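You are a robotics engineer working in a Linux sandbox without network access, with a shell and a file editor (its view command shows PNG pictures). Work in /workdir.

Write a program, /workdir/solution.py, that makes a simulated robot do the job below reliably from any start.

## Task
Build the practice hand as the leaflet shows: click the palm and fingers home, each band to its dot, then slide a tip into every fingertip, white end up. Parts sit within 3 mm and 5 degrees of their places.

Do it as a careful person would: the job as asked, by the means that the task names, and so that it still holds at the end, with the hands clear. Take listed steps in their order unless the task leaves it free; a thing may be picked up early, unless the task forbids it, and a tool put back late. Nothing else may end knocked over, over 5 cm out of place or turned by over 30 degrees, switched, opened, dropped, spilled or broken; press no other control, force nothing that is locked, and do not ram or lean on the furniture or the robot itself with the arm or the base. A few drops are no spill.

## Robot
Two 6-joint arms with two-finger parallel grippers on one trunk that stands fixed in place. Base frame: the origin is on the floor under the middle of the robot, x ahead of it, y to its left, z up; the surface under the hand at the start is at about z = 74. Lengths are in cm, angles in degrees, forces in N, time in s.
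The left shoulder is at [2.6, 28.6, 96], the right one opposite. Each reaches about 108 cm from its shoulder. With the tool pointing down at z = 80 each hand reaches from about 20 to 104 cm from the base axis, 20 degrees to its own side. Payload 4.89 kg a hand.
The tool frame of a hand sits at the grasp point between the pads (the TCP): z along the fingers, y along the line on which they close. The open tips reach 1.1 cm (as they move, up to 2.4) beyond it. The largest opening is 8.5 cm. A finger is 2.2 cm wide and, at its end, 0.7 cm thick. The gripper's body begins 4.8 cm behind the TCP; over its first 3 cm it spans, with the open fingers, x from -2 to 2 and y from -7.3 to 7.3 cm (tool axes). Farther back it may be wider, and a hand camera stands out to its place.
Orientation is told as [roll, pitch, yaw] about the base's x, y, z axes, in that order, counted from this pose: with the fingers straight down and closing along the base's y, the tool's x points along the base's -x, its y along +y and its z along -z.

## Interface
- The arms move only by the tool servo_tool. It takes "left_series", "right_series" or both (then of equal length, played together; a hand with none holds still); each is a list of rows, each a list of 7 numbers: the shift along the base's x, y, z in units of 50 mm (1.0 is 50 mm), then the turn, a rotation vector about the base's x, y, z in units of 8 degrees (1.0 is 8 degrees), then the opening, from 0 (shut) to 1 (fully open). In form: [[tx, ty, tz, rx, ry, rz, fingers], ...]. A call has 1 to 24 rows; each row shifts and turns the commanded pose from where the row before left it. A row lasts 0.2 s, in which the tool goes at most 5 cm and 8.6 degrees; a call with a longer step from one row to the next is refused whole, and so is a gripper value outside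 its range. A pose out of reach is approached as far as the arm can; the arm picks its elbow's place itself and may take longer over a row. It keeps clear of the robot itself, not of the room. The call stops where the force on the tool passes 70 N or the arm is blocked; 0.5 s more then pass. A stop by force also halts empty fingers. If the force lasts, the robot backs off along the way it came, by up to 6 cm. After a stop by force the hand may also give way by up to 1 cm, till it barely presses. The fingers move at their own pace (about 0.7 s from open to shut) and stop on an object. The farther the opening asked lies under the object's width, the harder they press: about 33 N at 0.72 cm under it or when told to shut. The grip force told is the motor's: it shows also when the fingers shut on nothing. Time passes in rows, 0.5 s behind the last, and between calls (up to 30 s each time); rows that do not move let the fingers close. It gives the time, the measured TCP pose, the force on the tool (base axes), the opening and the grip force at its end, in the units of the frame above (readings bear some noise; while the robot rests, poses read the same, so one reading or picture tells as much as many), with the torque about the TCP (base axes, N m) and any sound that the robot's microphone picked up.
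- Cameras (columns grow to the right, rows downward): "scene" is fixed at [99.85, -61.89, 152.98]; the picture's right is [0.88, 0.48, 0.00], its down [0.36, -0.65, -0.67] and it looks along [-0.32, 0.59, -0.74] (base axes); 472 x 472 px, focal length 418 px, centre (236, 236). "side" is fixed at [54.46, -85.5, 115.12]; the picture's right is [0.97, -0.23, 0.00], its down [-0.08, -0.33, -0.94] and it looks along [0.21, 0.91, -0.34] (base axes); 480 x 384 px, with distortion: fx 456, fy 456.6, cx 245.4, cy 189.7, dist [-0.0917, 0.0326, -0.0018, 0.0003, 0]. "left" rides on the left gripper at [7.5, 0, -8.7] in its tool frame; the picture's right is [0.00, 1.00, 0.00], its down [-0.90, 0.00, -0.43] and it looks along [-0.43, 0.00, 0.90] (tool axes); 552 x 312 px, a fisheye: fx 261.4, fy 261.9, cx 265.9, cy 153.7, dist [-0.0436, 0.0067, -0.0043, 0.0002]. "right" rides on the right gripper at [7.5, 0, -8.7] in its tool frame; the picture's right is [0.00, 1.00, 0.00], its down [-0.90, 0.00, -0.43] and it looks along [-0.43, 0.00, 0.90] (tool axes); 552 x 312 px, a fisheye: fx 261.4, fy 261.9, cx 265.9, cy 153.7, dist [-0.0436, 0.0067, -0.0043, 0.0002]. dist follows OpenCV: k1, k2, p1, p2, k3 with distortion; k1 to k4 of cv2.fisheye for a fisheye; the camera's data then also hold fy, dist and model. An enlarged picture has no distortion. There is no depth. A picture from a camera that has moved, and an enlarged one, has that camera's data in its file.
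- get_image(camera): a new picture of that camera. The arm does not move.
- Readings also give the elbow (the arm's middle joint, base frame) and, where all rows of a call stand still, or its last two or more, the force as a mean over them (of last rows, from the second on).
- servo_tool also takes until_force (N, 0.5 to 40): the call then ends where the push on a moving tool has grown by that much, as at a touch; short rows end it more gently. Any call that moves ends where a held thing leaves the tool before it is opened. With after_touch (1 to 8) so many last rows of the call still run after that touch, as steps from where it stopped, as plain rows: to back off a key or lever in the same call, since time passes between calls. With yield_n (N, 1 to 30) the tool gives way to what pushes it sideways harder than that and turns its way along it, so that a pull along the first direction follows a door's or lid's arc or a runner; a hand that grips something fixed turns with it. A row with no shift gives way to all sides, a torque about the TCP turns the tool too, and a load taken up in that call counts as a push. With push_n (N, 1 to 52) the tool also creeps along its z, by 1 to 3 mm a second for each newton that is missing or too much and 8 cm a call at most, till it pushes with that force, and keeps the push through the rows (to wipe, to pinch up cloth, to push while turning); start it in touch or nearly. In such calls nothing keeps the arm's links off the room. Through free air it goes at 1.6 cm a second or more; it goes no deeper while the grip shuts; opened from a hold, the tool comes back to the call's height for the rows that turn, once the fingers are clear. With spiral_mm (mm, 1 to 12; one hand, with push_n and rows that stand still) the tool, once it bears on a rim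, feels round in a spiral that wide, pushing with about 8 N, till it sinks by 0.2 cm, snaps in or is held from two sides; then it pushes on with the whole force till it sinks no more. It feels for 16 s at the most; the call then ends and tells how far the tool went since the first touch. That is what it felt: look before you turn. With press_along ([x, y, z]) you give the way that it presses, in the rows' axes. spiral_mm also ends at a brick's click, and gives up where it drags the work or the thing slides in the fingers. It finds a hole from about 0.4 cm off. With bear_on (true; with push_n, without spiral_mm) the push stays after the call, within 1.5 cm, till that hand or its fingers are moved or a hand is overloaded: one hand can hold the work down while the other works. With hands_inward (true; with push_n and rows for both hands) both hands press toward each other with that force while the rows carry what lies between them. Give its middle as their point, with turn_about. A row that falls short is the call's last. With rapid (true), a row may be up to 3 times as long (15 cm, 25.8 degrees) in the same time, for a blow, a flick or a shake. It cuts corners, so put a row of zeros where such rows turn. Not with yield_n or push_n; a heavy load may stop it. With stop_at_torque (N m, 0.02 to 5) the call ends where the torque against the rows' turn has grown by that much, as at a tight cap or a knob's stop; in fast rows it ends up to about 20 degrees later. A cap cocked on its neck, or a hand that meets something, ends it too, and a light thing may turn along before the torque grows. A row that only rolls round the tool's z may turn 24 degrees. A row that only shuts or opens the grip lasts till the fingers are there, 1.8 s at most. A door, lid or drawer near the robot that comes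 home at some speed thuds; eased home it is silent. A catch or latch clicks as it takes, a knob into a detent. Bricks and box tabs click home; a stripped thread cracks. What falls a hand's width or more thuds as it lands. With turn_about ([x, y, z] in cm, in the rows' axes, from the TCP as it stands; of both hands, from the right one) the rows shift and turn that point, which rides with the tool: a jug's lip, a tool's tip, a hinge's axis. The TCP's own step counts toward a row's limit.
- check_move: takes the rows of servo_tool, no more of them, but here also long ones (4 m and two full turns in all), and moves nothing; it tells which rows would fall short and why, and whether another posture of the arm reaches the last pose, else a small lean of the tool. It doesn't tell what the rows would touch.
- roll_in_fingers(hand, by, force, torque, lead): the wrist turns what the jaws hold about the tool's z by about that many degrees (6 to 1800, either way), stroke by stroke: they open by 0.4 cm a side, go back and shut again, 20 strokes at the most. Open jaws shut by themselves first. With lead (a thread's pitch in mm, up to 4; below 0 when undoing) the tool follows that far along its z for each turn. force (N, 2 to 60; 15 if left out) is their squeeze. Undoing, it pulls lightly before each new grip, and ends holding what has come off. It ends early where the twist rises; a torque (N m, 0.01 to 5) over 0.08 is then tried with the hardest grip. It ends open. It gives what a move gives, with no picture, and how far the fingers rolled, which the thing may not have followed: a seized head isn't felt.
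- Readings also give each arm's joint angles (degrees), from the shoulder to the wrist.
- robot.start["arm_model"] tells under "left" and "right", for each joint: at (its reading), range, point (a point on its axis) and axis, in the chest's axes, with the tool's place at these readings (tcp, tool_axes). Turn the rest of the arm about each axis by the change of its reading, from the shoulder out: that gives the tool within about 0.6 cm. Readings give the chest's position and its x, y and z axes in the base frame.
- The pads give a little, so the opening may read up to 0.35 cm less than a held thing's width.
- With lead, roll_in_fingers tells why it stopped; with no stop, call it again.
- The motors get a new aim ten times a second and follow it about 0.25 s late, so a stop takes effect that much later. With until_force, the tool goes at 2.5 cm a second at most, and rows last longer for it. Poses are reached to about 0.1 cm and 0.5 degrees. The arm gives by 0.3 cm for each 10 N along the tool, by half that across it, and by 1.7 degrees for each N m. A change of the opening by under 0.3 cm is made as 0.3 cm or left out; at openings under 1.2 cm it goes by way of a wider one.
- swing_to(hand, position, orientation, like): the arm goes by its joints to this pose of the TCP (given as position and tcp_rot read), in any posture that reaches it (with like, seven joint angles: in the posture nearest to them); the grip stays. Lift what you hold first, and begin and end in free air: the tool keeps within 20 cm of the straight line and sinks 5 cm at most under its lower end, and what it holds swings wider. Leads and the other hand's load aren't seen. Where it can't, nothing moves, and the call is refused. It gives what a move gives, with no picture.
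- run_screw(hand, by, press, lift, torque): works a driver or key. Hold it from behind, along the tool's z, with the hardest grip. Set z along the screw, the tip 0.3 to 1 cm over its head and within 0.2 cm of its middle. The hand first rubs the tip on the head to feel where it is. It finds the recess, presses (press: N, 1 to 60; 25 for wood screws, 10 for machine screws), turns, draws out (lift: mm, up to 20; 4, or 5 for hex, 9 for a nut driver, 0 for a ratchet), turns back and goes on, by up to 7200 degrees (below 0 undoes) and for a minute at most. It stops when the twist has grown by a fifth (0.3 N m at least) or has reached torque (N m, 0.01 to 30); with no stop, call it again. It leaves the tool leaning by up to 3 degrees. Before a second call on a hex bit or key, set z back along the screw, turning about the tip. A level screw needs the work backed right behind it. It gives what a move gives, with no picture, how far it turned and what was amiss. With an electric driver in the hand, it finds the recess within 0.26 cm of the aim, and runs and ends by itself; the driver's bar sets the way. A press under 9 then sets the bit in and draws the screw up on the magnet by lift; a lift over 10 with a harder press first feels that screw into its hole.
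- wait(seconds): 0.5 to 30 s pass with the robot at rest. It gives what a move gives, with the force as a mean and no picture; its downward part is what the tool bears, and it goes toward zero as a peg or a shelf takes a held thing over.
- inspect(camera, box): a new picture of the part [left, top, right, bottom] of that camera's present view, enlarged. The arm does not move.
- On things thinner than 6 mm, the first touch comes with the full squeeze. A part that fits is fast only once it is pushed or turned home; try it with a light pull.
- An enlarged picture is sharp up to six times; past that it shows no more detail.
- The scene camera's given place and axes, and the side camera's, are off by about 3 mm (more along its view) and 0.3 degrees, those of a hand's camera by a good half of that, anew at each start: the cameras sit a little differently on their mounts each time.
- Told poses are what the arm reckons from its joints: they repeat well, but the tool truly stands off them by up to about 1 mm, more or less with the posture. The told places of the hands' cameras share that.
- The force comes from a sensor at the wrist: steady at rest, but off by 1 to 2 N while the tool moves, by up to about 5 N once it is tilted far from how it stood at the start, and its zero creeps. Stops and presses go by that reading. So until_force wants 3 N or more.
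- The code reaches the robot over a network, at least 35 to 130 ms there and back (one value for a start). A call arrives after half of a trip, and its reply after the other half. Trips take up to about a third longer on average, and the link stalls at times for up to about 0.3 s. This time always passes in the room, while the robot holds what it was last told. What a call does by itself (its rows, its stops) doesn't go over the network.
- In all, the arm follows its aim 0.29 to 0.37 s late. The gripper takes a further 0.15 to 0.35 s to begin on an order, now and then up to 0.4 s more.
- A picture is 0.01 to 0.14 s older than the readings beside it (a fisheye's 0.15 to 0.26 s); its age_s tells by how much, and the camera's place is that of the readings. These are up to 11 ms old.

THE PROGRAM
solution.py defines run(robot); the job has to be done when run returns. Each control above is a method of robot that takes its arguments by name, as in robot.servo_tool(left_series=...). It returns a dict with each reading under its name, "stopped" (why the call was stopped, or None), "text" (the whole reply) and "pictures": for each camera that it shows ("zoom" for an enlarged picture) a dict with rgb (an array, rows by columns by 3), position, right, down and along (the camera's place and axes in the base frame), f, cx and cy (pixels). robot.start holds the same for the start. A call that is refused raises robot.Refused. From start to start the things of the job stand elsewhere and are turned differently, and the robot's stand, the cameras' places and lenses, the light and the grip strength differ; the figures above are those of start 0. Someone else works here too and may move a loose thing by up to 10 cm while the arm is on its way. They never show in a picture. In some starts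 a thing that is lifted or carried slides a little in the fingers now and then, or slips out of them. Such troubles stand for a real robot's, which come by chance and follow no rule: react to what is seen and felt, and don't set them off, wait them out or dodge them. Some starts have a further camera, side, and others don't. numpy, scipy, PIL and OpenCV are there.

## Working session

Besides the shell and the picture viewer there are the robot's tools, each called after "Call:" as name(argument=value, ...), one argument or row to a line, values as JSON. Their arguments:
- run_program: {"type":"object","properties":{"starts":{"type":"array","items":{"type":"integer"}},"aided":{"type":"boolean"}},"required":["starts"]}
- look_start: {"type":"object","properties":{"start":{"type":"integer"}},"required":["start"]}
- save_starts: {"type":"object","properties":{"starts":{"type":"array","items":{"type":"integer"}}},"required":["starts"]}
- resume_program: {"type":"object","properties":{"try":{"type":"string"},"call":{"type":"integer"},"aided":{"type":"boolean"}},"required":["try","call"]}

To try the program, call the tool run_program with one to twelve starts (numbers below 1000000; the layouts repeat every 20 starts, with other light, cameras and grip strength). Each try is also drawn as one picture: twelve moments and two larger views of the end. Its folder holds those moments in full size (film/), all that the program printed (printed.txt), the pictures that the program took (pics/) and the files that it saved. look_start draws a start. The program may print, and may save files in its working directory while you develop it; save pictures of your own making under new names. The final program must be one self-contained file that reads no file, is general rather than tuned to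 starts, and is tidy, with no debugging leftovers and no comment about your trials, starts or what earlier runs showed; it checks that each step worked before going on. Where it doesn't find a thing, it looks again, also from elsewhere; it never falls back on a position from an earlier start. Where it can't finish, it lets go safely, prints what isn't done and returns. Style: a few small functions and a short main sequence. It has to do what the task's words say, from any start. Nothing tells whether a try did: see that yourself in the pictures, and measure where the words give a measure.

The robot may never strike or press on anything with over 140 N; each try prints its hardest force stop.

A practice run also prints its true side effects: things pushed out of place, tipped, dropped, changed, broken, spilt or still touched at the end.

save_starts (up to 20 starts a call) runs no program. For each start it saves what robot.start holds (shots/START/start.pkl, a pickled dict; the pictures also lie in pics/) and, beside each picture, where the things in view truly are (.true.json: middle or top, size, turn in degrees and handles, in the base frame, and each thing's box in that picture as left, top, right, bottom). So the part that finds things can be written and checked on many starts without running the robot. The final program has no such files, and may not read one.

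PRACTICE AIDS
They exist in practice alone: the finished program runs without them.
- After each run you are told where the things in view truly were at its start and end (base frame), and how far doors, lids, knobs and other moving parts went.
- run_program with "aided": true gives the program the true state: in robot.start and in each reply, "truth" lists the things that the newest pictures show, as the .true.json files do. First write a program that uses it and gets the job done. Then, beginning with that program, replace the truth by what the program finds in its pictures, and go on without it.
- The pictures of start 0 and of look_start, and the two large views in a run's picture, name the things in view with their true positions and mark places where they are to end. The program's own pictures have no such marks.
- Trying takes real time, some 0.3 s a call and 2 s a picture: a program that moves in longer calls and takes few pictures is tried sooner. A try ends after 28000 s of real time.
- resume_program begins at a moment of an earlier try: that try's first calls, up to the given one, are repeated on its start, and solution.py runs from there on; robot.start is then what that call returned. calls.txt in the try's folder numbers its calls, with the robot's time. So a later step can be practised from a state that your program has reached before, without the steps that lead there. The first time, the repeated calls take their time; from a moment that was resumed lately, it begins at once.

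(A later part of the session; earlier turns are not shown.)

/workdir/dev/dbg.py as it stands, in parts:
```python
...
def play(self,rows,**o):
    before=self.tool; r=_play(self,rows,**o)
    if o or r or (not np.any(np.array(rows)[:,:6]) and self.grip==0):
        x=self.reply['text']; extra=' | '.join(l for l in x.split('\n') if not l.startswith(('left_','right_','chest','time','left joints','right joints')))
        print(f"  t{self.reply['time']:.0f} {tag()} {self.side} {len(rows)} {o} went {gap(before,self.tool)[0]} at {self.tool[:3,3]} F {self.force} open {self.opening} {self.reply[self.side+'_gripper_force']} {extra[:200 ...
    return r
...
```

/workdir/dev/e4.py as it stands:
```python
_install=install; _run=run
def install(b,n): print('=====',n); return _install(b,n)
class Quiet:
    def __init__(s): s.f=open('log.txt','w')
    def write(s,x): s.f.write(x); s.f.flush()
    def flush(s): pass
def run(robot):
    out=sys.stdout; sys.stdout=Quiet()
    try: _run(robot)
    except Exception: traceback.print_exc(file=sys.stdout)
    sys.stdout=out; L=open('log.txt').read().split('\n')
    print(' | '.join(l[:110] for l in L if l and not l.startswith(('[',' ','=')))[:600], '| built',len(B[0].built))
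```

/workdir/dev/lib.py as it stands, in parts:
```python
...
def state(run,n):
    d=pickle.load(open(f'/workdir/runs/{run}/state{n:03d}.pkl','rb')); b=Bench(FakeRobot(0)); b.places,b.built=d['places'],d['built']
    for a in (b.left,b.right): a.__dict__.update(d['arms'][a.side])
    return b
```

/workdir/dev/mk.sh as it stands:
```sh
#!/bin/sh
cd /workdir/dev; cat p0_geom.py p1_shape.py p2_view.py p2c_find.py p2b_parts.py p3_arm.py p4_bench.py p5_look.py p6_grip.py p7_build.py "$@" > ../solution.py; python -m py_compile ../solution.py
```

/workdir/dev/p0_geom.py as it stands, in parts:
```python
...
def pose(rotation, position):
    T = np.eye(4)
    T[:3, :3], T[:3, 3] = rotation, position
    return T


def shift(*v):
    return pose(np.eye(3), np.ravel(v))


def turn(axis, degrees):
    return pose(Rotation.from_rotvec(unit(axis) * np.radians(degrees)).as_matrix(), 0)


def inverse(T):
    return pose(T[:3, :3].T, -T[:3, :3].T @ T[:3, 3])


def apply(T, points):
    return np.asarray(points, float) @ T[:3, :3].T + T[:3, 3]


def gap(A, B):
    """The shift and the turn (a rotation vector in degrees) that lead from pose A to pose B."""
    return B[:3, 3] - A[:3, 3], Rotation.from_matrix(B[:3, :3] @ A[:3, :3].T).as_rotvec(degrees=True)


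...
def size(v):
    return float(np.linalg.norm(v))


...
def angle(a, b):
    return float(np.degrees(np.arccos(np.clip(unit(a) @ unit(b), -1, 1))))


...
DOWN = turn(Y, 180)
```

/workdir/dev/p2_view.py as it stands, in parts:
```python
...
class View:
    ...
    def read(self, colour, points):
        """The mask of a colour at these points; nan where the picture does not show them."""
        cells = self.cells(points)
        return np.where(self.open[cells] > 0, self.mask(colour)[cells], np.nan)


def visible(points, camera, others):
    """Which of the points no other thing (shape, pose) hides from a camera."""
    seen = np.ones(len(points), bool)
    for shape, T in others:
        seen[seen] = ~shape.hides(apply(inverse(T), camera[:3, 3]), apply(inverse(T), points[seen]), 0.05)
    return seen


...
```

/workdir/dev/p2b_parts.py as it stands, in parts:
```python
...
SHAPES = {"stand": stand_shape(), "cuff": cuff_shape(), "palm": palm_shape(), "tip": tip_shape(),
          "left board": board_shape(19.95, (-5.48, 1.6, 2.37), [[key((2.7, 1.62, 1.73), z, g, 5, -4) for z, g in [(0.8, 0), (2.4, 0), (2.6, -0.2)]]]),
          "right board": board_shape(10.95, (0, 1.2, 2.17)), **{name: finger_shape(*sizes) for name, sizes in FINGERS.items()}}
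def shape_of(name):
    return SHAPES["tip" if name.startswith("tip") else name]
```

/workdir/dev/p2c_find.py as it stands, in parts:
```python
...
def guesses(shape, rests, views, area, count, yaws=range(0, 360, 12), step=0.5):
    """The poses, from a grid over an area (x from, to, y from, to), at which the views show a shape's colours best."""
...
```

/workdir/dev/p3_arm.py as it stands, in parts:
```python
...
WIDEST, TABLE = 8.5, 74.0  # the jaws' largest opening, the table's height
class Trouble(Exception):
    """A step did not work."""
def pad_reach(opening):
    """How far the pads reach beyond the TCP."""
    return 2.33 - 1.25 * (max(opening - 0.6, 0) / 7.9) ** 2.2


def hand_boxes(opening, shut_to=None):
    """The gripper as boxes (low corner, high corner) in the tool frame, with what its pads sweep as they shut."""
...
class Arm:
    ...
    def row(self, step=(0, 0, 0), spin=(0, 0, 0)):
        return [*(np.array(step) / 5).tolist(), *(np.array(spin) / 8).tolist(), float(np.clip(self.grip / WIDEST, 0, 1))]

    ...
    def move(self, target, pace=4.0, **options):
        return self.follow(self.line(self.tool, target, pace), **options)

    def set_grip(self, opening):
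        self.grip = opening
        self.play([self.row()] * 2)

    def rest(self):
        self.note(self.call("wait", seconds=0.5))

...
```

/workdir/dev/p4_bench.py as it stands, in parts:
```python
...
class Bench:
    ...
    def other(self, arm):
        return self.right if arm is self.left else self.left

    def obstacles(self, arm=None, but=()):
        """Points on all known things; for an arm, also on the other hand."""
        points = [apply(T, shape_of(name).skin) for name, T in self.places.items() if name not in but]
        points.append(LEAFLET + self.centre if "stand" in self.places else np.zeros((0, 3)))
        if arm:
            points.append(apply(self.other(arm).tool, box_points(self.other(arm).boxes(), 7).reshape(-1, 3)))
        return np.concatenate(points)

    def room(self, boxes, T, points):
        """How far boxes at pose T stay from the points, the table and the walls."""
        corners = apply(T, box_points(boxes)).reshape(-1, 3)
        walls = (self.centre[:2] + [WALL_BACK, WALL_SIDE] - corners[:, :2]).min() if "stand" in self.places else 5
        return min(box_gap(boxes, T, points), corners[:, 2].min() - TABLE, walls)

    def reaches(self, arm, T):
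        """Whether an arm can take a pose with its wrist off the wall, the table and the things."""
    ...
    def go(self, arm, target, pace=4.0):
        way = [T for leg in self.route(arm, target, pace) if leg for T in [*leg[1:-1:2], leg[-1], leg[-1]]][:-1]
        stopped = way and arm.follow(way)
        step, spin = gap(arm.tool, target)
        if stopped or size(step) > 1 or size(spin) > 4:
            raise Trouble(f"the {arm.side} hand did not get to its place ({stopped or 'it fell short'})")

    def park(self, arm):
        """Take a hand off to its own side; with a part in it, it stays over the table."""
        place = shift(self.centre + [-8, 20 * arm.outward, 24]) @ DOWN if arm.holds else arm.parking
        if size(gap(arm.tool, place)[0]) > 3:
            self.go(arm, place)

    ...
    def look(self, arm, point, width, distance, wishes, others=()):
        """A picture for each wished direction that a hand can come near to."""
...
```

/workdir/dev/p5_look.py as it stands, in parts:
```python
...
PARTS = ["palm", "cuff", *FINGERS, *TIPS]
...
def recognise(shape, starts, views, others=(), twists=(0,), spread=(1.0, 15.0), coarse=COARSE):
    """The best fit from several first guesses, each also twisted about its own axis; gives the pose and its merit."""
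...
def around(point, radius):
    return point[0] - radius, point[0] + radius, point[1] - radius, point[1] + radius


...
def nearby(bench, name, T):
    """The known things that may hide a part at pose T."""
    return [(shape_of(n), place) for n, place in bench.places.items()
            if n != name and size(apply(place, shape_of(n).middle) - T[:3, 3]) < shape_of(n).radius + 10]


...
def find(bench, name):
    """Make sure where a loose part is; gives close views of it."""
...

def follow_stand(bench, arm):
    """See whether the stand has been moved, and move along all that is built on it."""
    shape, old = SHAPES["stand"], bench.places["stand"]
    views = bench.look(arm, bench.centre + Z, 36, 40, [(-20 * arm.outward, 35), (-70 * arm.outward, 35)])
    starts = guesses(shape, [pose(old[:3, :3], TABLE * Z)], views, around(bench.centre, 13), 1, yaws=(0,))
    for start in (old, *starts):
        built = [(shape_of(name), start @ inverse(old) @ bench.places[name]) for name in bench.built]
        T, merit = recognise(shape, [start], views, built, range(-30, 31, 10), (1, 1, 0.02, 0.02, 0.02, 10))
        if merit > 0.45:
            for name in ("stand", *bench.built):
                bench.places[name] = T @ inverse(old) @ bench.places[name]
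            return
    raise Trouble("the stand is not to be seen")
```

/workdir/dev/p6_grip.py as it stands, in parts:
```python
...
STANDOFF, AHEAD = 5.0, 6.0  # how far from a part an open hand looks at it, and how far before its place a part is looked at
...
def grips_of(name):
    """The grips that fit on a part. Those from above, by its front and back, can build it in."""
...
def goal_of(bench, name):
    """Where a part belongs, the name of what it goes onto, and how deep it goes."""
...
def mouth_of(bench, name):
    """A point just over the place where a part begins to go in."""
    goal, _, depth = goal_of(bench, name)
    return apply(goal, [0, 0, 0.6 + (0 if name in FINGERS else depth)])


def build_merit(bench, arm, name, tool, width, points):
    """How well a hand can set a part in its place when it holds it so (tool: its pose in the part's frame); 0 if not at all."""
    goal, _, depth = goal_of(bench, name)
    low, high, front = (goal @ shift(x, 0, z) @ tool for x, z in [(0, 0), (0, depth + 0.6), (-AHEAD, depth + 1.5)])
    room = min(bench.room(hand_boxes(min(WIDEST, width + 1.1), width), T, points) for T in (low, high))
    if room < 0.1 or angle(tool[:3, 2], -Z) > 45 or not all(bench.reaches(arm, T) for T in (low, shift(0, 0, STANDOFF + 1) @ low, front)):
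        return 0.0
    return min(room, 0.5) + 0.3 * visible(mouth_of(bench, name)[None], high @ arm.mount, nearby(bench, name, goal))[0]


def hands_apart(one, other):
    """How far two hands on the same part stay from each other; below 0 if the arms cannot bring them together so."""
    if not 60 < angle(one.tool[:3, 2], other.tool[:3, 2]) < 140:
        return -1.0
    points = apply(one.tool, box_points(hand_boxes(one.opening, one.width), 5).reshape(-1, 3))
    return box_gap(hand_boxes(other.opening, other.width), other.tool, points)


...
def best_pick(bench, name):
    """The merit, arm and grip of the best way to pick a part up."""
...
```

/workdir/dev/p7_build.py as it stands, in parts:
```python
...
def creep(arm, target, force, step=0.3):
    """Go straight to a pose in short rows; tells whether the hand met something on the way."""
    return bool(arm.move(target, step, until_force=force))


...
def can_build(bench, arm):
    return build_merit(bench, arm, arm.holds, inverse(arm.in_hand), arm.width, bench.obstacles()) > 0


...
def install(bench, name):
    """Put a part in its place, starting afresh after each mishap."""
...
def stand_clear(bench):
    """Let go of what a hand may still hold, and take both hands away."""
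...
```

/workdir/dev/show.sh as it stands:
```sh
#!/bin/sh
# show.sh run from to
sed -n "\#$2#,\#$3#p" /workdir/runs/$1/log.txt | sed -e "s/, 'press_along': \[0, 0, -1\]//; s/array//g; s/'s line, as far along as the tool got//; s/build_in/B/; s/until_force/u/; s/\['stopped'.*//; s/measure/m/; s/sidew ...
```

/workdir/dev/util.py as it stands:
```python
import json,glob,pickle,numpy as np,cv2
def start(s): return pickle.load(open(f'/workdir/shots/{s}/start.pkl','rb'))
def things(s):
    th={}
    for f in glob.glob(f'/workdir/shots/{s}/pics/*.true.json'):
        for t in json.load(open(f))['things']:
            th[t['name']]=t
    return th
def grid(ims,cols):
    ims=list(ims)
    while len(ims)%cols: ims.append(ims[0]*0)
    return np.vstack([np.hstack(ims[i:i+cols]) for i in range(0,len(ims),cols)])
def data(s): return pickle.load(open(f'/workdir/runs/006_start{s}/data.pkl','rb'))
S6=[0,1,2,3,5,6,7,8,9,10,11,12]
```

View /workdir/runs/019_start52/film.png

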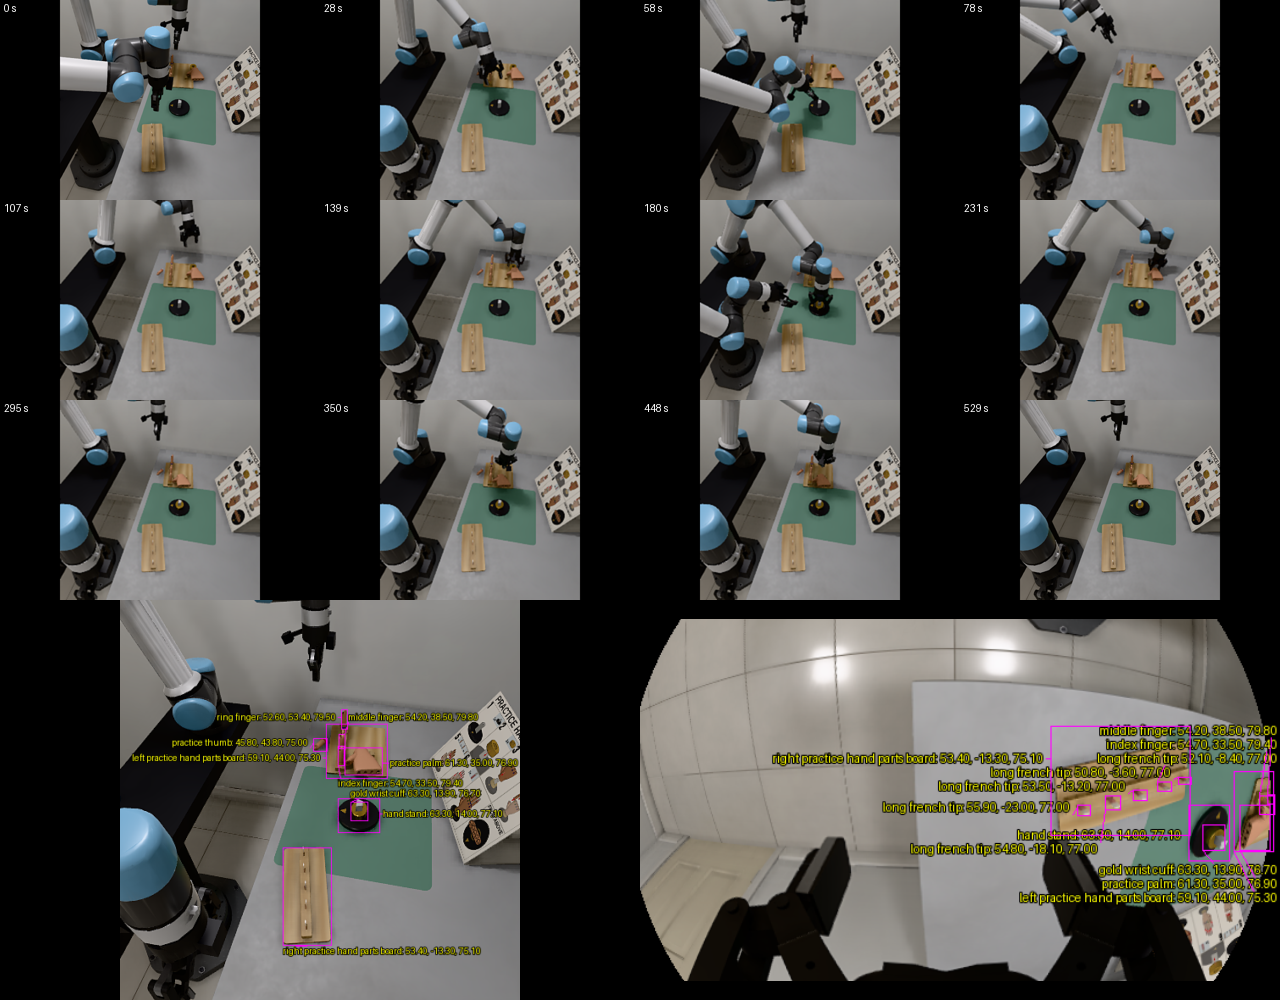

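```bash
cd /workdir/dev; ls ../runs/019_start52/state* ../runs/019_start49/state* ../runs/019_start41/state* | xargs -n1 basename | tr '\n' ' '; cat > t_l.py <<'E'
from lib import *
for run,n in (('019_start41',122),('019_start49',138)):
    b=state(run,n); arm=b.right; name=arm.holds; goal,_,depth=goal_of(b,name); pts=b.obstacles()
    def why(tool,width):
        low,high,front=(goal@shift(x,0,z)@tool for x,z in [(0,0),(0,depth+.6),(-AHEAD,depth+1.5)])
        return [round(b.room(hand_boxes(width+1.1,width),T,pts),2) for T in (low,high)],[b.reaches(arm,T) for T in (low,shift(0,0,STANDOFF+1)@low,front)],tool[:3,3].round(2),tool[:3,2].round(2),tool[:3,0].round(1)
    print(run,'held',why(inverse(arm.in_hand),arm.width))
    for g in grips_of(name):
        if g.builds and why(g.tool,g.width)[0][0]>0: print(round(g.cost,2),why(g.tool,g.width))
E
python t_l.py
```

```text
state122.pkl state139.pkl state156.pkl state173.pkl state178.pkl state195.pkl state200.pkl state217.pkl state046.pkl state138.pkl state143.pkl state195.pkl state197.pkl state199.pkl state201.pkl state203.pkl state205.pkl state207.pkl state209.pkl state211.pkl state017.pkl state019.pkl state021.pkl state023.pkl state025.pkl state027.pkl state029.pkl state031.pkl state033.pkl 019_start41 held ([0.12, 0.24], [np.True_, False, np.True_], array([ 0.12, -0.12,  5.28]), array([ 0., -0., -1.]), array([-0.,  1., -0.]))
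0.0 ([0.14, 0.33], [np.True_, np.True_, np.True_], array([-0.  , -0.  ,  5.23]), array([ 0.,  0., -1.]), array([-0., -1., -0.]))
0.0 ([0.14, 0.33], [np.True_, np.True_, np.True_], array([-0.  , -0.  ,  5.23]), array([ 0.,  0., -1.]), array([0., 1., 0.]))
0.03 ([0.41, 0.63], [np.True_, False, np.True_], array([0.  , 0.35, 5.23]), array([ 0.,  0., -1.]), array([-0., -1., -0.]))
0.03 ([0.41, 0.63], [np.True_, False, np.True_], array([0.  , 0.35, 5.23]), array([ 0.,  0., -1.]), array([0., 1., 0.]))
0.04 ([0.32, 0.31], [False, False, np.True_], array([0.  , 0.21, 5.21]), array([-0.  , -0.17, -0.98]), array([-0. , -1. ,  0.2]))
0.04 ([0.32, 0.31], [False, False, np.True_], array([0.  , 0.21, 5.21]), array([-0.  , -0.17, -0.98]), array([ 0. ,  1. , -0.2]))
0.07 ([0.02, 0.11], [False, False, np.True_], array([-0.  , -0.13,  5.27]), array([-0.  , -0.17, -0.98]), array([-0. , -1. ,  0.2]))
0.07 ([0.02, 0.11], [False, False, np.True_], array([-0.  , -0.13,  5.27]), array([-0.  , -0.17, -0.98]), array([ 0. ,  1. , -0.2]))
0.07 ([0.55, 0.58], [False, False, np.True_], array([0.  , 0.56, 5.15]), array([-0.  , -0.17, -0.98]), array([-0. , -1. ,  0.2]))
0.07 ([0.55, 0.58], [False, False, np.True_], array([0.  , 0.56, 5.15]), array([-0.  , -0.17, -0.98]), array([ 0. ,  1. , -0.2]))
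0.08 ([0.19, 0.27], [False, False, False], array([0.  , 0.42, 5.16]), array([-0.  , -0.34, -0.94]), array([-0. , -0.9,  0.3]))
0.08 ([0.19, 0.27], [False, False, False], array([0.  , 0.42, 5.16]), array([-0.  , -0.34, -0.94]), array([ 0. ,  0.9, -0.3]))
0.11 ([0.43, 0.43], [False, False, False], array([0.  , 0.75, 5.04]), array([-0.  , -0.34, -0.94]), array([-0. , -0.9,  0.3]))
0.11 ([0.43, 0.43], [False, False, False], array([0.  , 0.75, 5.04]), array([-0.  , -0.34, -0.94]), array([ 0. ,  0.9, -0.3]))
0.08 ([0.23, 0.38], [np.True_, False, np.True_], array([-0.  , -0.  ,  5.53]), array([ 0.,  0., -1.]), array([-0., -1., -0.]))
0.08 ([0.23, 0.38], [np.True_, False, np.True_], array([-0.  , -0.  ,  5.53]), array([ 0.,  0., -1.]), array([0., 1., 0.]))
0.11 ([0.01, 0.16], [np.True_, np.True_, np.True_], array([-0.  , -0.35,  5.53]), array([ 0.,  0., -1.]), array([-0., -1., -0.]))
0.11 ([0.01, 0.16], [np.True_, np.True_, np.True_], array([-0.  , -0.35,  5.53]), array([ 0.,  0., -1.]), array([0., 1., 0.]))
0.11 ([0.41, 0.68], [np.True_, False, np.True_], array([0.  , 0.35, 5.53]), array([ 0.,  0., -1.]), array([-0., -1., -0.]))
0.11 ([0.41, 0.68], [np.True_, False, np.True_], array([0.  , 0.35, 5.53]), array([ 0.,  0., -1.]), array([0., 1., 0.]))
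0.12 ([0.37, 0.44], [False, False, np.True_], array([0.  , 0.27, 5.51]), array([-0.  , -0.17, -0.98]), array([-0. , -1. ,  0.2]))
0.12 ([0.37, 0.44], [False, False, np.True_], array([0.  , 0.27, 5.51]), array([-0.  , -0.17, -0.98]), array([ 0. ,  1. , -0.2]))
0.15 ([0.09, 0.11], [False, False, np.True_], array([-0.  , -0.08,  5.57]), array([-0.  , -0.17, -0.98]), array([-0. , -1. ,  0.2]))
0.15 ([0.09, 0.11], [False, False, np.True_], array([-0.  , -0.08,  5.57]), array([-0.  , -0.17, -0.98]), array([ 0. ,  1. , -0.2]))
0.15 ([0.66, 0.66], [False, False, np.True_], array([0.  , 0.61, 5.45]), array([-0.  , -0.17, -0.98]), array([-0. , -1. ,  0.2]))
0.15 ([0.66, 0.66], [False, False, np.True_], array([0.  , 0.61, 5.45]), array([-0.  , -0.17, -0.98]), array([ 0. ,  1. , -0.2]))
0.15 ([0.01, 0.24], [np.True_, np.True_, np.True_], array([0.  , 0.08, 5.57]), array([ 0.  ,  0.17, -0.98]), array([-0. , -1. , -0.2]))
0.15 ([0.01, 0.24], [np.True_, np.True_, np.True_], array([0.  , 0.08, 5.57]), array([ 0.  ,  0.17, -0.98]), array([0. , 1. , 0.2]))
0.16 ([0.3, 0.33], [False, False, False], array([0.  , 0.52, 5.44]), array([-0.  , -0.34, -0.94]), array([-0. , -0.9,  0.3]))
0.16 ([0.3, 0.33], [False, False, False], array([0.  , 0.52, 5.44]), array([-0.  , -0.34, -0.94]), array([ 0. ,  0.9, -0.3]))
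0.19 ([0.04, 0.07], [False, False, False], array([0.  , 0.19, 5.56]), array([-0.  , -0.34, -0.94]), array([-0. , -0.9,  0.3]))
0.19 ([0.04, 0.07], [False, False, False], array([0.  , 0.19, 5.56]), array([-0.  , -0.34, -0.94]), array([ 0. ,  0.9, -0.3]))
0.19 ([0.54, 0.62], [False, False, False], array([0.  , 0.85, 5.32]), array([-0.  , -0.34, -0.94]), array([-0. , -0.9,  0.3]))
0.19 ([0.54, 0.62], [False, False, False], array([0.  , 0.85, 5.32]), array([-0.  , -0.34, -0.94]), array([ 0. ,  0.9, -0.3]))
019_start49 held ([0.62, 0.6], [np.True_, False, np.True_], array([-0.04,  0.59,  5.22]), array([ 0.  , -0.18, -0.98]), array([-0. ,  1. , -0.2]))
0.0 ([0.14, 0.33], [np.True_, np.True_, np.True_], array([-0.  , -0.  ,  5.23]), array([ 0.,  0., -1.]), array([-0., -1., -0.]))
0.0 ([0.14, 0.33], [np.True_, np.True_, np.True_], array([-0.  , -0.  ,  5.23]), array([ 0.,  0., -1.]), array([0., 1., 0.]))
0.03 ([0.41, 0.63], [np.True_, np.True_, np.True_], array([0.  , 0.35, 5.23]), array([ 0.,  0., -1.]), array([-0., -1., -0.]))
0.03 ([0.41, 0.63], [np.True_, np.True_, np.True_], array([0.  , 0.35, 5.23]), array([ 0.,  0., -1.]), array([0., 1., 0.]))
0.04 ([0.32, 0.31], [np.True_, np.True_, np.True_], array([0.  , 0.21, 5.21]), array([-0.  , -0.17, -0.98]), array([-0. , -1. ,  0.2]))
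0.04 ([0.32, 0.31], [np.True_, np.True_, np.True_], array([0.  , 0.21, 5.21]), array([-0.  , -0.17, -0.98]), array([ 0. ,  1. , -0.2]))
0.07 ([0.02, 0.11], [np.True_, np.True_, np.True_], array([-0.  , -0.13,  5.27]), array([-0.  , -0.17, -0.98]), array([-0. , -1. ,  0.2]))
0.07 ([0.02, 0.11], [np.True_, np.True_, np.True_], array([-0.  , -0.13,  5.27]), array([-0.  , -0.17, -0.98]), array([ 0. ,  1. , -0.2]))
0.07 ([0.55, 0.58], [np.True_, np.True_, np.True_], array([0.  , 0.56, 5.15]), array([-0.  , -0.17, -0.98]), array([-0. , -1. ,  0.2]))
0.07 ([0.55, 0.58], [np.True_, np.True_, np.True_], array([0.  , 0.56, 5.15]), array([-0.  , -0.17, -0.98]), array([ 0. ,  1. , -0.2]))
0.08 ([0.19, 0.27], [False, False, np.True_], array([0.  , 0.42, 5.16]), array([-0.  , -0.34, -0.94]), array([-0. , -0.9,  0.3]))
0.08 ([0.19, 0.27], [False, False, np.True_], array([0.  , 0.42, 5.16]), array([-0.  , -0.34, -0.94]), array([ 0. ,  0.9, -0.3]))
0.11 ([0.43, 0.43], [False, False, np.True_], array([0.  , 0.75, 5.04]), array([-0.  , -0.34, -0.94]), array([-0. , -0.9,  0.3]))
0.11 ([0.43, 0.43], [False, False, np.True_], array([0.  , 0.75, 5.04]), array([-0.  , -0.34, -0.94]), array([ 0. ,  0.9, -0.3]))
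0.08 ([0.23, 0.38], [np.True_, np.True_, np.True_], array([-0.  , -0.  ,  5.53]), array([ 0.,  0., -1.]), array([-0., -1., -0.]))
0.08 ([0.23, 0.38], [np.True_, np.True_, np.True_], array([-0.  , -0.  ,  5.53]), array([ 0.,  0., -1.]), array([0., 1., 0.]))
0.11 ([0.01, 0.16], [np.True_, np.True_, np.True_], array([-0.  , -0.35,  5.53]), array([ 0.,  0., -1.]), array([-0., -1., -0.]))
0.11 ([0.01, 0.16], [np.True_, np.True_, np.True_], array([-0.  , -0.35,  5.53]), array([ 0.,  0., -1.]), array([0., 1., 0.]))
0.11 ([0.41, 0.68], [np.True_, np.True_, np.True_], array([0.  , 0.35, 5.53]), array([ 0.,  0., -1.]), array([-0., -1., -0.]))
0.11 ([0.41, 0.68], [np.True_, np.True_, np.True_], array([0.  , 0.35, 5.53]), array([ 0.,  0., -1.]), array([0., 1., 0.]))
0.12 ([0.37, 0.44], [np.True_, np.True_, np.True_], array([0.  , 0.27, 5.51]), array([-0.  , -0.17, -0.98]), array([-0. , -1. ,  0.2]))
0.12 ([0.37, 0.44], [np.True_, np.True_, np.True_], array([0.  , 0.27, 5.51]), array([-0.  , -0.17, -0.98]), array([ 0. ,  1. , -0.2]))
0.15 ([0.09, 0.11], [np.True_, np.True_, np.True_], array([-0.  , -0.08,  5.57]), array([-0.  , -0.17, -0.98]), array([-0. , -1. ,  0.2]))
0.15 ([0.09, 0.11], [np.True_, np.True_, np.True_], array([-0.  , -0.08,  5.57]), array([-0.  , -0.17, -0.98]), array([ 0. ,  1. , -0.2]))
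0.15 ([0.66, 0.66], [np.True_, False, np.True_], array([0.  , 0.61, 5.45]), array([-0.  , -0.17, -0.98]), array([-0. , -1. ,  0.2]))
0.15 ([0.66, 0.66], [np.True_, False, np.True_], array([0.  , 0.61, 5.45]), array([-0.  , -0.17, -0.98]), array([ 0. ,  1. , -0.2]))
0.15 ([0.01, 0.24], [np.True_, np.True_, np.True_], array([0.  , 0.08, 5.57]), array([ 0.  ,  0.17, -0.98]), array([-0. , -1. , -0.2]))
0.15 ([0.01, 0.24], [np.True_, np.True_, np.True_], array([0.  , 0.08, 5.57]), array([ 0.  ,  0.17, -0.98]), array([0. , 1. , 0.2]))
0.16 ([0.3, 0.33], [False, False, np.True_], array([0.  , 0.52, 5.44]), array([-0.  , -0.34, -0.94]), array([-0. , -0.9,  0.3]))
0.16 ([0.3, 0.33], [False, False, np.True_], array([0.  , 0.52, 5.44]), array([-0.  , -0.34, -0.94]), array([ 0. ,  0.9, -0.3]))
0.19 ([0.04, 0.07], [False, False, np.True_], array([0.  , 0.19, 5.56]), array([-0.  , -0.34, -0.94]), array([-0. , -0.9,  0.3]))
0.19 ([0.04, 0.07], [False, False, np.True_], array([0.  , 0.19, 5.56]), array([-0.  , -0.34, -0.94]), array([ 0. ,  0.9, -0.3]))
0.19 ([0.54, 0.62], [False, False, np.True_], array([0.  , 0.85, 5.32]), array([-0.  , -0.34, -0.94]), array([-0. , -0.9,  0.3]))
0.19 ([0.54, 0.62], [False, False, np.True_], array([0.  , 0.85, 5.32]), array([-0.  , -0.34, -0.94]), array([ 0. ,  0.9, -0.3]))
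```

```bash
cd /workdir/dev; python - <<'E'
def sub(f,a,b):
    s=open(f).read(); assert s.count(a)==1,(f,a,s.count(a)); open(f,'w').write(s.replace(a,b))
s=open('p6_grip.py').read()
a=s.index('def build_merit('); b=s.index('def hands_apart(')
s=s[:a]+'''def build_merit(bench, arm, name, tool, width, points, spare=1.0):
    """How well a hand can set a part in its place when it holds it so (tool: its pose in the part's frame); 0 if not at all.
    A plan asks for some spare room and reach, since the part never sits just as planned."""
    goal, _, depth = goal_of(bench, name)
    low, high, front = (goal @ shift(x, 0, z) @ tool for x, z in [(0, 0), (0, depth + 0.6), (-AHEAD, depth + 1.5)])
    room = min(bench.room(hand_boxes(min(WIDEST, width + 1.1), width), T, points) for T in (low, high))
    if room <= 0.1 * spare or angle(tool[:3, 2], -Z) > 45 or not all(bench.reaches(arm, shift(spare, 0, spare) @ T) for T in (high, front)):
        return 0.0
    seen = visible(mouth_of(bench, name)[None], high @ arm.mount, nearby(bench, name, goal))[0]
    return min(room, 0.5) + 0.3 * seen + 0.1 * bench.reaches(arm, shift(0, 0, STANDOFF + 1) @ low)


'''+s[b:]
open('p6_grip.py','w').write(s)
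sub('p7_build.py',"arm.width, bench.obstacles()) > 0","arm.width, bench.obstacles(), spare=0) > 0")
s=open('p5_look.py').read()
a=s.index('def follow_stand(')
s=s[:a]+'''def follow_stand(bench, arm):
    """See whether the stand has been moved, and move along all that is built on it."""
    shape, old, flat = SHAPES["stand"], bench.places["stand"], (1, 1, 0.02, 0.02, 0.02, 10)
    views = bench.look(arm, bench.centre + Z, 36, 40, [(-20 * arm.outward, 35), (-70 * arm.outward, 35)])
    for start in (old, *guesses(shape, [pose(old[:3, :3], TABLE * Z)], views, around(bench.centre, 13), 1, yaws=(0,))):
        built = [(shape_of(name), start @ inverse(old) @ bench.places[name]) for name in bench.built]
        T, merit = recognise(shape, [start], views, built, range(-30, 31, 10), flat)
        if merit > 0.45:
            break
    else:
        raise Trouble("the stand is not to be seen")
    if size(gap(old, T)[0]) > 0.25:
        if "palm" in bench.built:  # it hides the post, and tells the turn better than the disc
            palm = inverse(old) @ bench.places["palm"]
            T = recognise(SHAPES["palm"], [T @ palm], views, twists=range(-30, 31, 10), spread=flat, coarse=())[0] @ inverse(palm)
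        for name in ("stand", *bench.built):
            bench.places[name] = T @ inverse(old) @ bench.places[name]
'''
open('p5_look.py','w').write(s)
E
cat >> lib.py <<'E'
def topview(b,name,extra=(),span=14,px=500):
    """top view round a part: obstacles coloured by height"""
    c=apply(b.places[name],shape_of(name).middle); im=np.full((px,px,3),255,np.uint8); k=px/2/span
    def uv(p): return np.c_[px/2-(p[:,1]-c[1])*k,px/2-(p[:,0]-c[0])*k].round().astype(int)
    P=b.obstacles(but=[name]); P=P[np.argsort(P[:,2])]
    for p,z in zip(uv(P),P[:,2]): g=int(max(0,225-(z-74)*35)); cv2.circle(im,tuple(p),2,(g,g,g),-1)
    for p in uv(apply(b.places[name],shape_of(name).skin)): cv2.circle(im,tuple(p),1,(0,0,255),-1)
    for pts,col in extra:
        for p in uv(pts): cv2.circle(im,tuple(p),1,col,-1)
    return im
E
cat > t_l.py <<'E'
from lib import *
ims=[]
for run,n,name in (('019_start52',19,'palm'),('019_start49',197,'tip 5')):
    b=state(run,n); T=b.places[name]; print(T.round(2)); ims.append(topview(b,name,span=14 if name=='palm' else 8))
cv2.imwrite('../v/a.jpg',np.hstack(ims))
E
python t_l.py; ./show.sh 019_start49 "===== tip 5" "no grip" | head; ls ../runs/019_start49/pics | tail -4;  ls ../runs/019_start52/pics | tail -4
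```

```text
[[ 0.12 -0.92  0.38 60.61]
 [ 0.04 -0.38 -0.92 40.06]
 [ 0.99  0.13 -0.01 76.64]
 [ 0.    0.    0.    1.  ]]
[[  0.02   0.96  -0.26  66.38]
 [ -0.01  -0.26  -0.96 -17.79]
 [ -1.     0.02   0.01  74.88]
 [  0.     0.     0.     1.  ]]
===== tip 5
[195] pick/examine merit 0.80 moved [-0.15  0.   -0.06] [-0.53 -3.05  0.66] []
tip 5: no grip fits on it
859_zoom.json
859_zoom.png
862_zoom.json
862_zoom.png
304_zoom.json
304_zoom.png
307_zoom.json
307_zoom.png
```

View /workdir/v/a.jpg

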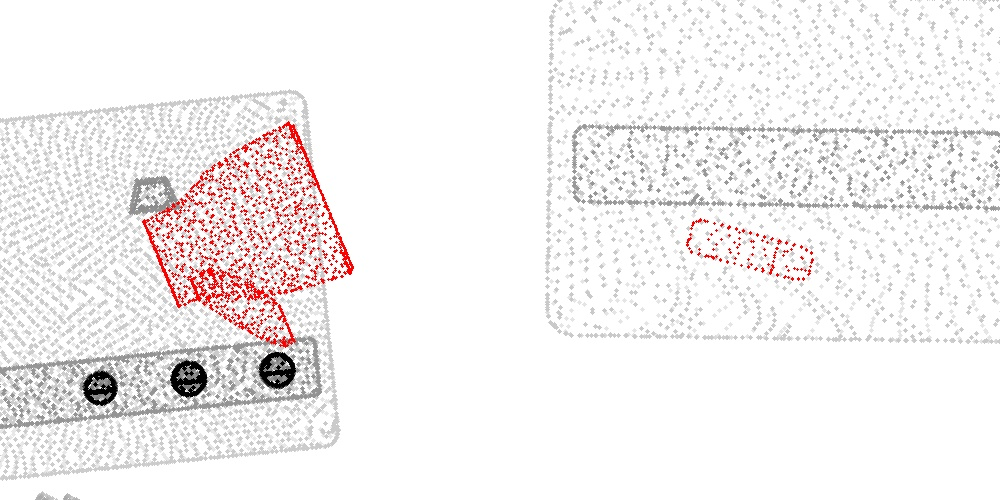

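```bash
cd /workdir/dev; cat > mkres.py <<'E'
"""mkres.py RUN STATE body.py : dev build that restores a saved Bench and runs body's main(bench)"""
import sys,base64,pickle,subprocess,glob
run,n,body=sys.argv[1:4]
f=sorted(glob.glob(f'/workdir/runs/{run}/state*.pkl'))[-1] if n=='last' else f'/workdir/runs/{run}/state{int(n):03d}.pkl'
open('/tmp/res.py','w').write(f'''
import base64
STATE=pickle.loads(base64.b64decode({base64.b64encode(open(f,'rb').read())!r}))
def _run(robot):
    b=Bench.__new__(Bench); B.append(b); b.places,b.built=STATE['places'],STATE['built']
    for side in ('left','right'):
        a=Arm.__new__(Arm); a.__dict__.update(STATE['arms'][side]); a.robot=robot; setattr(b,side,a)
        a.lens=robot.get_image(camera=side)['pictures'][side]; a.rest()
    main(b)
''')
subprocess.run(['./mk.sh','dbg.py','e4.py','/tmp/res.py',body]); print(f)
E
cat > b1.py <<'E'
def main(b):
    name='palm' if 'palm' not in b.built else 'tip 5'
    arm=b.left if name=='palm' else b.right
    for force,d in ((4,[1,-3,0]),(12,[1,-3,0])) if name=='palm' else ((3,[-1.2,0,0]),(6,[-1,0,0])):
        T=b.places[name]; sh=shape_of(name); m=apply(T,sh.middle); top=m[2]+(1.7 if name=='palm' else .085)
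        P=shift(m[0],m[1],top+pad_reach(0))@turn(Z,90 if name!='palm' else 0)@DOWN
        b.park(b.other(arm)); arm.set_grip(0); b.go(arm,shift(0,0,3)@P); creep(arm,shift(0,0,-.5)@P,3,.15)
        arm.play([arm.row()]*3+[arm.row(np.array(d)/12)]*12,push_n=force,press_along=[0,0,-1])
        arm.move(shift(0,0,3)@arm.tool,1); find(b,name); print('moved',gap(T,b.places[name]),best_pick(b,name)[0])
E
python mkres.py 019_start52 last b1.py; tail -2 ../runs/019_start52/calls.txt | cut -c1-150;  tail -2 ../runs/019_start49/calls.txt | cut -c1-150
```

```text
/workdir/runs/019_start52/state033.pkl
267 522.8 s inspect
268 529.0 s servo_tool
801 1624.6 s inspect
802 1628.6 s servo_tool
```

Call:
resume_program(
  try="019_start52",
  call=268,
)

```text
start 52: the program ran to its end; ended at 604 s after 34 calls; force stops 0; side effects: none; picture: runs/020_start52/film.png
truly, at the start (base frame, cm): hand stand middle [63.3, 14.0, 77.1], turned -90.0 degrees; gold wrist cuff middle [68.4, 52.3, 75.9], turned 83.0 degrees; long french tip middle [50.8, -3.6, 77.0], turned -75.0 degrees; long french tip middle [52.1, -8.4, 77.0], turned -75.0 degrees; long french tip middle [53.5, -13.2, 77.0], turned -75.0 degrees; long french tip middle [54.8, -18.1, 77.0], turned -75.0 degrees; long french tip middle [55.9, -23.0, 77.0], turned -75.0 degrees; practice palm middle [69.9, 44.4, 76.3], turned 19.0 degrees; practice thumb middle [45.8, 43.8, 75.0], turned 154.0 degrees; index finger middle [54.7, 33.6, 79.4], turned -84.0 degrees; middle finger middle [54.2, 38.6, 79.8], turned -84.0 degrees; ring finger middle [52.7, 53.5, 79.5], turned -84.0 degrees; little finger middle [53.7, 43.5, 78.7], turned -84.0 degrees; right practice hand parts board middle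 [53.4, -13.3, 75.1], turned -75.0 degrees; left practice hand parts board middle [59.2, 44.1, 75.3], turned -84.0 degrees
truly, at the end (base frame, cm): hand stand middle [63.3, 14.0, 77.1], turned -90.0 degrees; gold wrist cuff middle [63.3, 13.9, 76.7], turned -90.0 degrees; long french tip middle [50.8, -3.6, 77.0], turned -75.0 degrees; long french tip middle [52.1, -8.4, 77.0], turned -75.0 degrees; long french tip middle [53.5, -13.2, 77.0], turned -75.0 degrees; long french tip middle [54.8, -18.1, 77.0], turned -75.0 degrees; long french tip middle [55.9, -23.0, 77.0], turned -75.0 degrees; practice palm middle [62.5, 33.1, 76.8], turned 23.0 degrees; practice thumb middle [45.8, 43.8, 75.0], turned 154.0 degrees; index finger middle [55.8, 31.6, 79.4], turned -84.0 degrees; middle finger middle [55.2, 36.5, 79.8], turned -84.0 degrees; ring finger middle [53.6, 51.5, 79.5], turned -84.0 degrees; little finger middle [54.7, 41.5, 78.7], turned -84.0 degrees; left practice hand parts board middle [60.1, 42.1, 75.3], turned -84.0 degrees; practice hand leaflet middle [97.9, 25.3, 87.3], turned -78.0 degrees; right practice hand parts board middle [53.4, -13.3, 75.1], turned -75.0 degrees
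moved (array([ 0.17, -0.27,  0.2 ]), array([ 1.91, -0.42,  0.14])) -9 | moved (array([ 0.88, -1.7 , -0.24]), array([-2.08,  0.22,  0.49])) -9 | built 1
```

```bash
cd /workdir/dev; python mkres.py 019_start49 last b1.py
```

```text
/workdir/runs/019_start49/state211.pkl
```

Call:
resume_program(
  try="019_start49",
  call=802,
)

```text
start 49: the program ran to its end; ended at 1704 s after 34 calls; force stops 0; side effects: none; picture: runs/021_start49/film.png
truly, at the start (base frame, cm): hand stand middle [73.3, 4.0, 77.1], turned -90.0 degrees; gold wrist cuff middle [77.9, 33.9, 75.9], turned 36.0 degrees; long french tip middle [68.5, -16.2, 77.0], turned -91.0 degrees; long french tip middle [68.4, -21.2, 77.0], turned -91.0 degrees; long french tip middle [68.5, -26.2, 77.0], turned -91.0 degrees; long french tip middle [68.4, -31.2, 77.0], turned -91.0 degrees; long french tip middle [68.2, -36.2, 77.0], turned -91.0 degrees; practice palm middle [75.4, 23.7, 76.5], turned 16.0 degrees; practice thumb middle [59.8, 37.4, 75.8], turned 97.0 degrees; index finger middle [63.5, 23.2, 79.4], turned -87.0 degrees; middle finger middle [63.3, 28.1, 79.8], turned -87.0 degrees; ring finger middle [62.7, 43.1, 79.5], turned -87.0 degrees; little finger middle [63.1, 33.1, 78.7], turned -87.0 degrees; left practice hand parts board middle [68.6, 33.4, 75.3], turned -87.0 degrees; right practice hand parts board middle [68.4, -26.2, 75.1], turned -91.0 degrees
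truly, at the end (base frame, cm): hand stand middle [73.3, 4.0, 77.1], turned -90.0 degrees; gold wrist cuff middle [73.3, 4.0, 76.7], turned -90.0 degrees; long french tip middle [73.0, 2.9, 94.9], turned -90.0 degrees; long french tip middle [73.0, 9.8, 88.5], turned -90.0 degrees; long french tip middle [73.0, 7.3, 94.7], turned -90.0 degrees; long french tip middle [73.0, 0.7, 93.3], turned -90.0 degrees; long french tip middle [64.0, -19.7, 74.9], turned 163.0 degrees; practice palm middle [73.3, 5.3, 82.7], turned -90.0 degrees; practice thumb middle [73.3, 9.8, 85.2], turned -90.0 degrees; index finger middle [73.3, 7.3, 90.6], turned -90.0 degrees; middle finger middle [73.3, 5.1, 91.0], turned -90.0 degrees; ring finger middle [73.3, 2.9, 90.7], turned -90.0 degrees; little finger middle [73.3, 0.7, 89.9], turned -90.0 degrees; right practice hand parts board middle [68.3, -26.2, 75.1], turned -91.0 degrees; left practice hand parts board middle [69.0, 33.4, 75.3], turned -87.0 degrees
moved (array([-0.89, -0.  , -0.03]), array([ 0.43,  1.51, -1.61])) -9 | moved (array([-0.9 ,  0.02, -0.01]), array([-0.09, -0.12, -0.07])) 1.026078191604997 | built 11
```

```bash
cd /workdir/dev; cut -c1-200 ../runs/021_start49/log.txt
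```

```text
  t1633  right 2 {} went [0. 0. 0.] at [ 45.04 -42.05 102.99] F [-0.2  1.3  1.6] open 0.0 24.0 
  t1643 creep right 24 {'until_force': 3} went [ 0.    0.02 -2.97] at [ 65.9  -19.71  77.32] F [0.4 1.1 1.8] open 0.0 19.8 stopped in row 24 (right hand): FORCE's line, as far along as the tool got
  t1646  right 15 {'push_n': 3, 'press_along': [0, 0, -1]} went [-1.22  0.04 -0.01] at [ 64.68 -19.67  77.31] F [0.5 0.8 3.9] open 0.0 20.4 
[1] examine merit 0.03 moved [ 0.04 -0.32  0.17] [ -3.33 -18.79  -1.58] []
[2] examine merit 0.08 moved [ 0.03 -0.09  0.04] [ 0.27  1.84 -0.11] []
[3] examine merit 0.03 moved [ 0.02  0.06 -0.08] [ 0.38  2.06 -1.58] []
[4] examine merit 0.83 moved [0.05 0.01 0.38] [-0.32  0.01  1.06] []
moved (array([-0.89, -0.  , -0.03]), array([ 0.43,  1.51, -1.61])) -9
  t1670  right 2 {} went [0. 0. 0.] at [ 68.54 -20.48  92.14] F [-0.1  1.1  0.8] open 0.0 24.3 
  t1680 creep right 24 {'until_force': 3} went [ 0.01 -0.05 -2.99] at [ 64.92 -19.82  77.32] F [-0.3  0.8  2. ] open 0.0 19.7 stopped in row 22 (right hand): FORCE's line, as far along as the tool got
  t1684  right 15 {'push_n': 6, 'press_along': [0, 0, -1]} went [-0.9   0.02 -0.02] at [ 64.02 -19.8   77.3 ] F [ 1.2 -0.1  4.9] open 0.0 19.8 
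[5] examine merit 0.03 moved [ 0.09 -0.3   0.17] [ -5.2  -18.82   0.06] []
[6] examine merit 0.23 moved [ 0.03  0.04 -0.04] [-0.17  0.31  2.76] []
[7] examine merit 0.07 moved [-0.07  0.03 -0.03] [-0.46 -0.28  0.31] []
[8] examine merit 0.84 moved [0.1  0.02 0.38] [-0.41 -0.11  0.99] []
moved (array([-0.9 ,  0.02, -0.01]), array([-0.09, -0.12, -0.07])) 1.026078191604997
```

```bash
cd /workdir/dev; cat > b2.py <<'E'
def main(b):
    name=next(n for n in PARTS if n not in b.built)
    try: install(b,name)
    finally: stand_clear(b)
E
python mkres.py 019_start49 last b2.py; tail -2 ../runs/021_start49/calls.txt
```

```text
/workdir/runs/019_start49/state211.pkl
835 1703.6 s wait
836 1703.7 s inspect
```

Call:
resume_program(
  try="021_start49",
  call=836,
)

```text
start 49: the program ran to its end; ended at 1822 s after 61 calls; force stops 0; side effects: none; picture: runs/022_start49/film.png
truly, at the start (base frame, cm): hand stand middle [73.3, 4.0, 77.1], turned -90.0 degrees; gold wrist cuff middle [77.9, 33.9, 75.9], turned 36.0 degrees; long french tip middle [68.5, -16.2, 77.0], turned -91.0 degrees; long french tip middle [68.4, -21.2, 77.0], turned -91.0 degrees; long french tip middle [68.5, -26.2, 77.0], turned -91.0 degrees; long french tip middle [68.4, -31.2, 77.0], turned -91.0 degrees; long french tip middle [68.2, -36.2, 77.0], turned -91.0 degrees; practice palm middle [75.4, 23.7, 76.5], turned 16.0 degrees; practice thumb middle [59.8, 37.4, 75.8], turned 97.0 degrees; index finger middle [63.5, 23.2, 79.4], turned -87.0 degrees; middle finger middle [63.3, 28.1, 79.8], turned -87.0 degrees; ring finger middle [62.7, 43.1, 79.5], turned -87.0 degrees; little finger middle [63.1, 33.1, 78.7], turned -87.0 degrees; left practice hand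 parts board middle [68.6, 33.4, 75.3], turned -87.0 degrees; right practice hand parts board middle [68.4, -26.2, 75.1], turned -91.0 degrees
truly, at the end (base frame, cm): hand stand middle [73.3, 4.0, 77.1], turned -90.0 degrees; gold wrist cuff middle [73.3, 4.0, 76.7], turned -90.0 degrees; long french tip middle [73.0, 2.9, 94.9], turned -90.0 degrees; long french tip middle [73.0, 9.8, 88.5], turned -90.0 degrees; long french tip middle [73.0, 7.3, 94.7], turned -90.0 degrees; long french tip middle [73.0, 0.7, 93.3], turned -90.0 degrees; long french tip middle [73.0, 5.1, 95.5], turned -90.0 degrees; practice palm middle [73.3, 5.3, 82.7], turned -90.0 degrees; practice thumb middle [73.3, 9.8, 85.2], turned -90.0 degrees; index finger middle [73.3, 7.3, 90.6], turned -90.0 degrees; middle finger middle [73.3, 5.1, 91.0], turned -90.0 degrees; ring finger middle [73.3, 2.9, 90.7], turned -90.0 degrees; little finger middle [73.3, 0.7, 89.9], turned -90.0 degrees; left practice hand parts board middle [69.0, 33.4, 75.3], turned -87.0 degrees; right practice hand parts board middle [68.5, -26.3, 75.1], turned -91.0 degrees
 | built 12
```

```bash
cd /workdir/dev; ./show.sh 022_start49 ===== xxxx | head -60
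```

```text
===== tip 5
[1] pick/examine merit 0.00 moved [ 0.46 -0.11  0.15] [-1.07  0.55  4.6 ] []
[2] pick/examine merit 0.08 moved [ 0.02 -0.1   0.04] [0.32 1.64 0.58] []
[3] pick/examine merit 0.03 moved [ 0.    0.01 -0.09] [-0.18  2.26 -1.34] []
[4] pick/examine merit 0.83 moved [0.14 0.03 0.38] [ -0.39  -0.19 -10.94] []
[5] pick/take/sw merit 0.88 moved [-0.03 -0.02  0.06] []
  t1739 pick/take/creep right 12 {'u': 5} went [ 0.01  0.   -3.29] at [ 64.3  -18.69  77.13] F [-0.3  0.8  1.8] open 2.28 0.3 stopped in row 12 (right hand): FO
  t1741 pick/take right 2 {} went [0.   0.   0.03] at [ 64.3  -18.69  77.16] F [-0.2  1.3  1.9] open 1.08 29.8 
[6] pick/check_hold/sw merit 0.80 moved [ 0.02 -0.04  0.04] [1.08]
[7] hand_over/check_hold/sw merit 0.77 moved [-0.    0.14  0.07] [1.08]
[8] hand_over/take/settle merit 0.73 moved [0.01 0.16 0.16] [-0.22  0.89  2.17] [1.08]
[9] hand_over/take/settle merit 0.74 moved [0.06 0.02 0.1 ] [ 0.85 -2.21 -2.07] [1.08]
[10] hand_over/take/sw merit 0.59 moved [ 0.03 -0.   -0.  ] [1.08]
  t1768 hand_over/take/creep left 12 {'u': 5} went [ 1.06 -2.29 -2.58] at [58.41  4.15 83.86] F [0.3 2.8 1.7] open 1.35 0.1 
  t1769 hand_over/take left 2 {} went [-0.02  0.02 -0.03] at [58.39  4.17 83.83] F [-0.3  4.1  0.9] open 0.21 23.3 
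[11] insert/m/sw merit 0.87 moved [-0.02  0.07 -0.03] [0.21]
[12] insert/m/sw merit 0.84 moved [0.08 0.07 0.  ] [0.21]
[13] insert/m/settle merit 0.91 moved [-0.    0.03 -0.1 ] [ 0.6 -0.  -0. ] [0.21]
[14] insert/m/settle merit 0.91 moved [-0.    0.03 -0.1 ] [ 0.6 -0.  -0. ] [0.21]
  t1800 insert/creep left 20 {'u': 4} went [ 5.8   0.   -0.61] at [ 72.78   5.05 100.16] F [-0.5  0.5  1.3] open 0.21 23.6 
[15] insert/m/sw merit 0.81 moved [-0.05  0.08 -0.06] [0.21]
[16] insert/m/sw merit 0.69 moved [0.06 0.04 0.01] [0.21]
[17] insert/m/settle merit 0.74 moved [ 0.   -0.02 -0.01] [0.2 0.  0. ] [0.21]
[18] insert/m/settle merit 0.74 moved [ 0.   -0.02 -0.01] [0.23 0.   0.  ] [0.21]
  t1806 insert left 13 {'u': 4} went [ 0.25  0.11 -1.47] at [73.03  5.15 98.7 ] F [-0.6  2.1  1.4] open 0.21 23.7 
  t1808 insert/push left 8 {'push_n': 5} went [ 0.    0.   -0.01] at [73.03  5.15 98.69] F [-0.7  2.2  5.2] open 0.21 23.8 
[19] check_built/sw merit 0.80 moved [-0.04  0.06 -0.08] []
[20] check_built/sw merit 0.73 moved [0.05 0.03 0.02] []
[21] check_built merit 0.67 moved [-0.02 -0.05 -0.01] [-2.36  2.33  1.38] []
```

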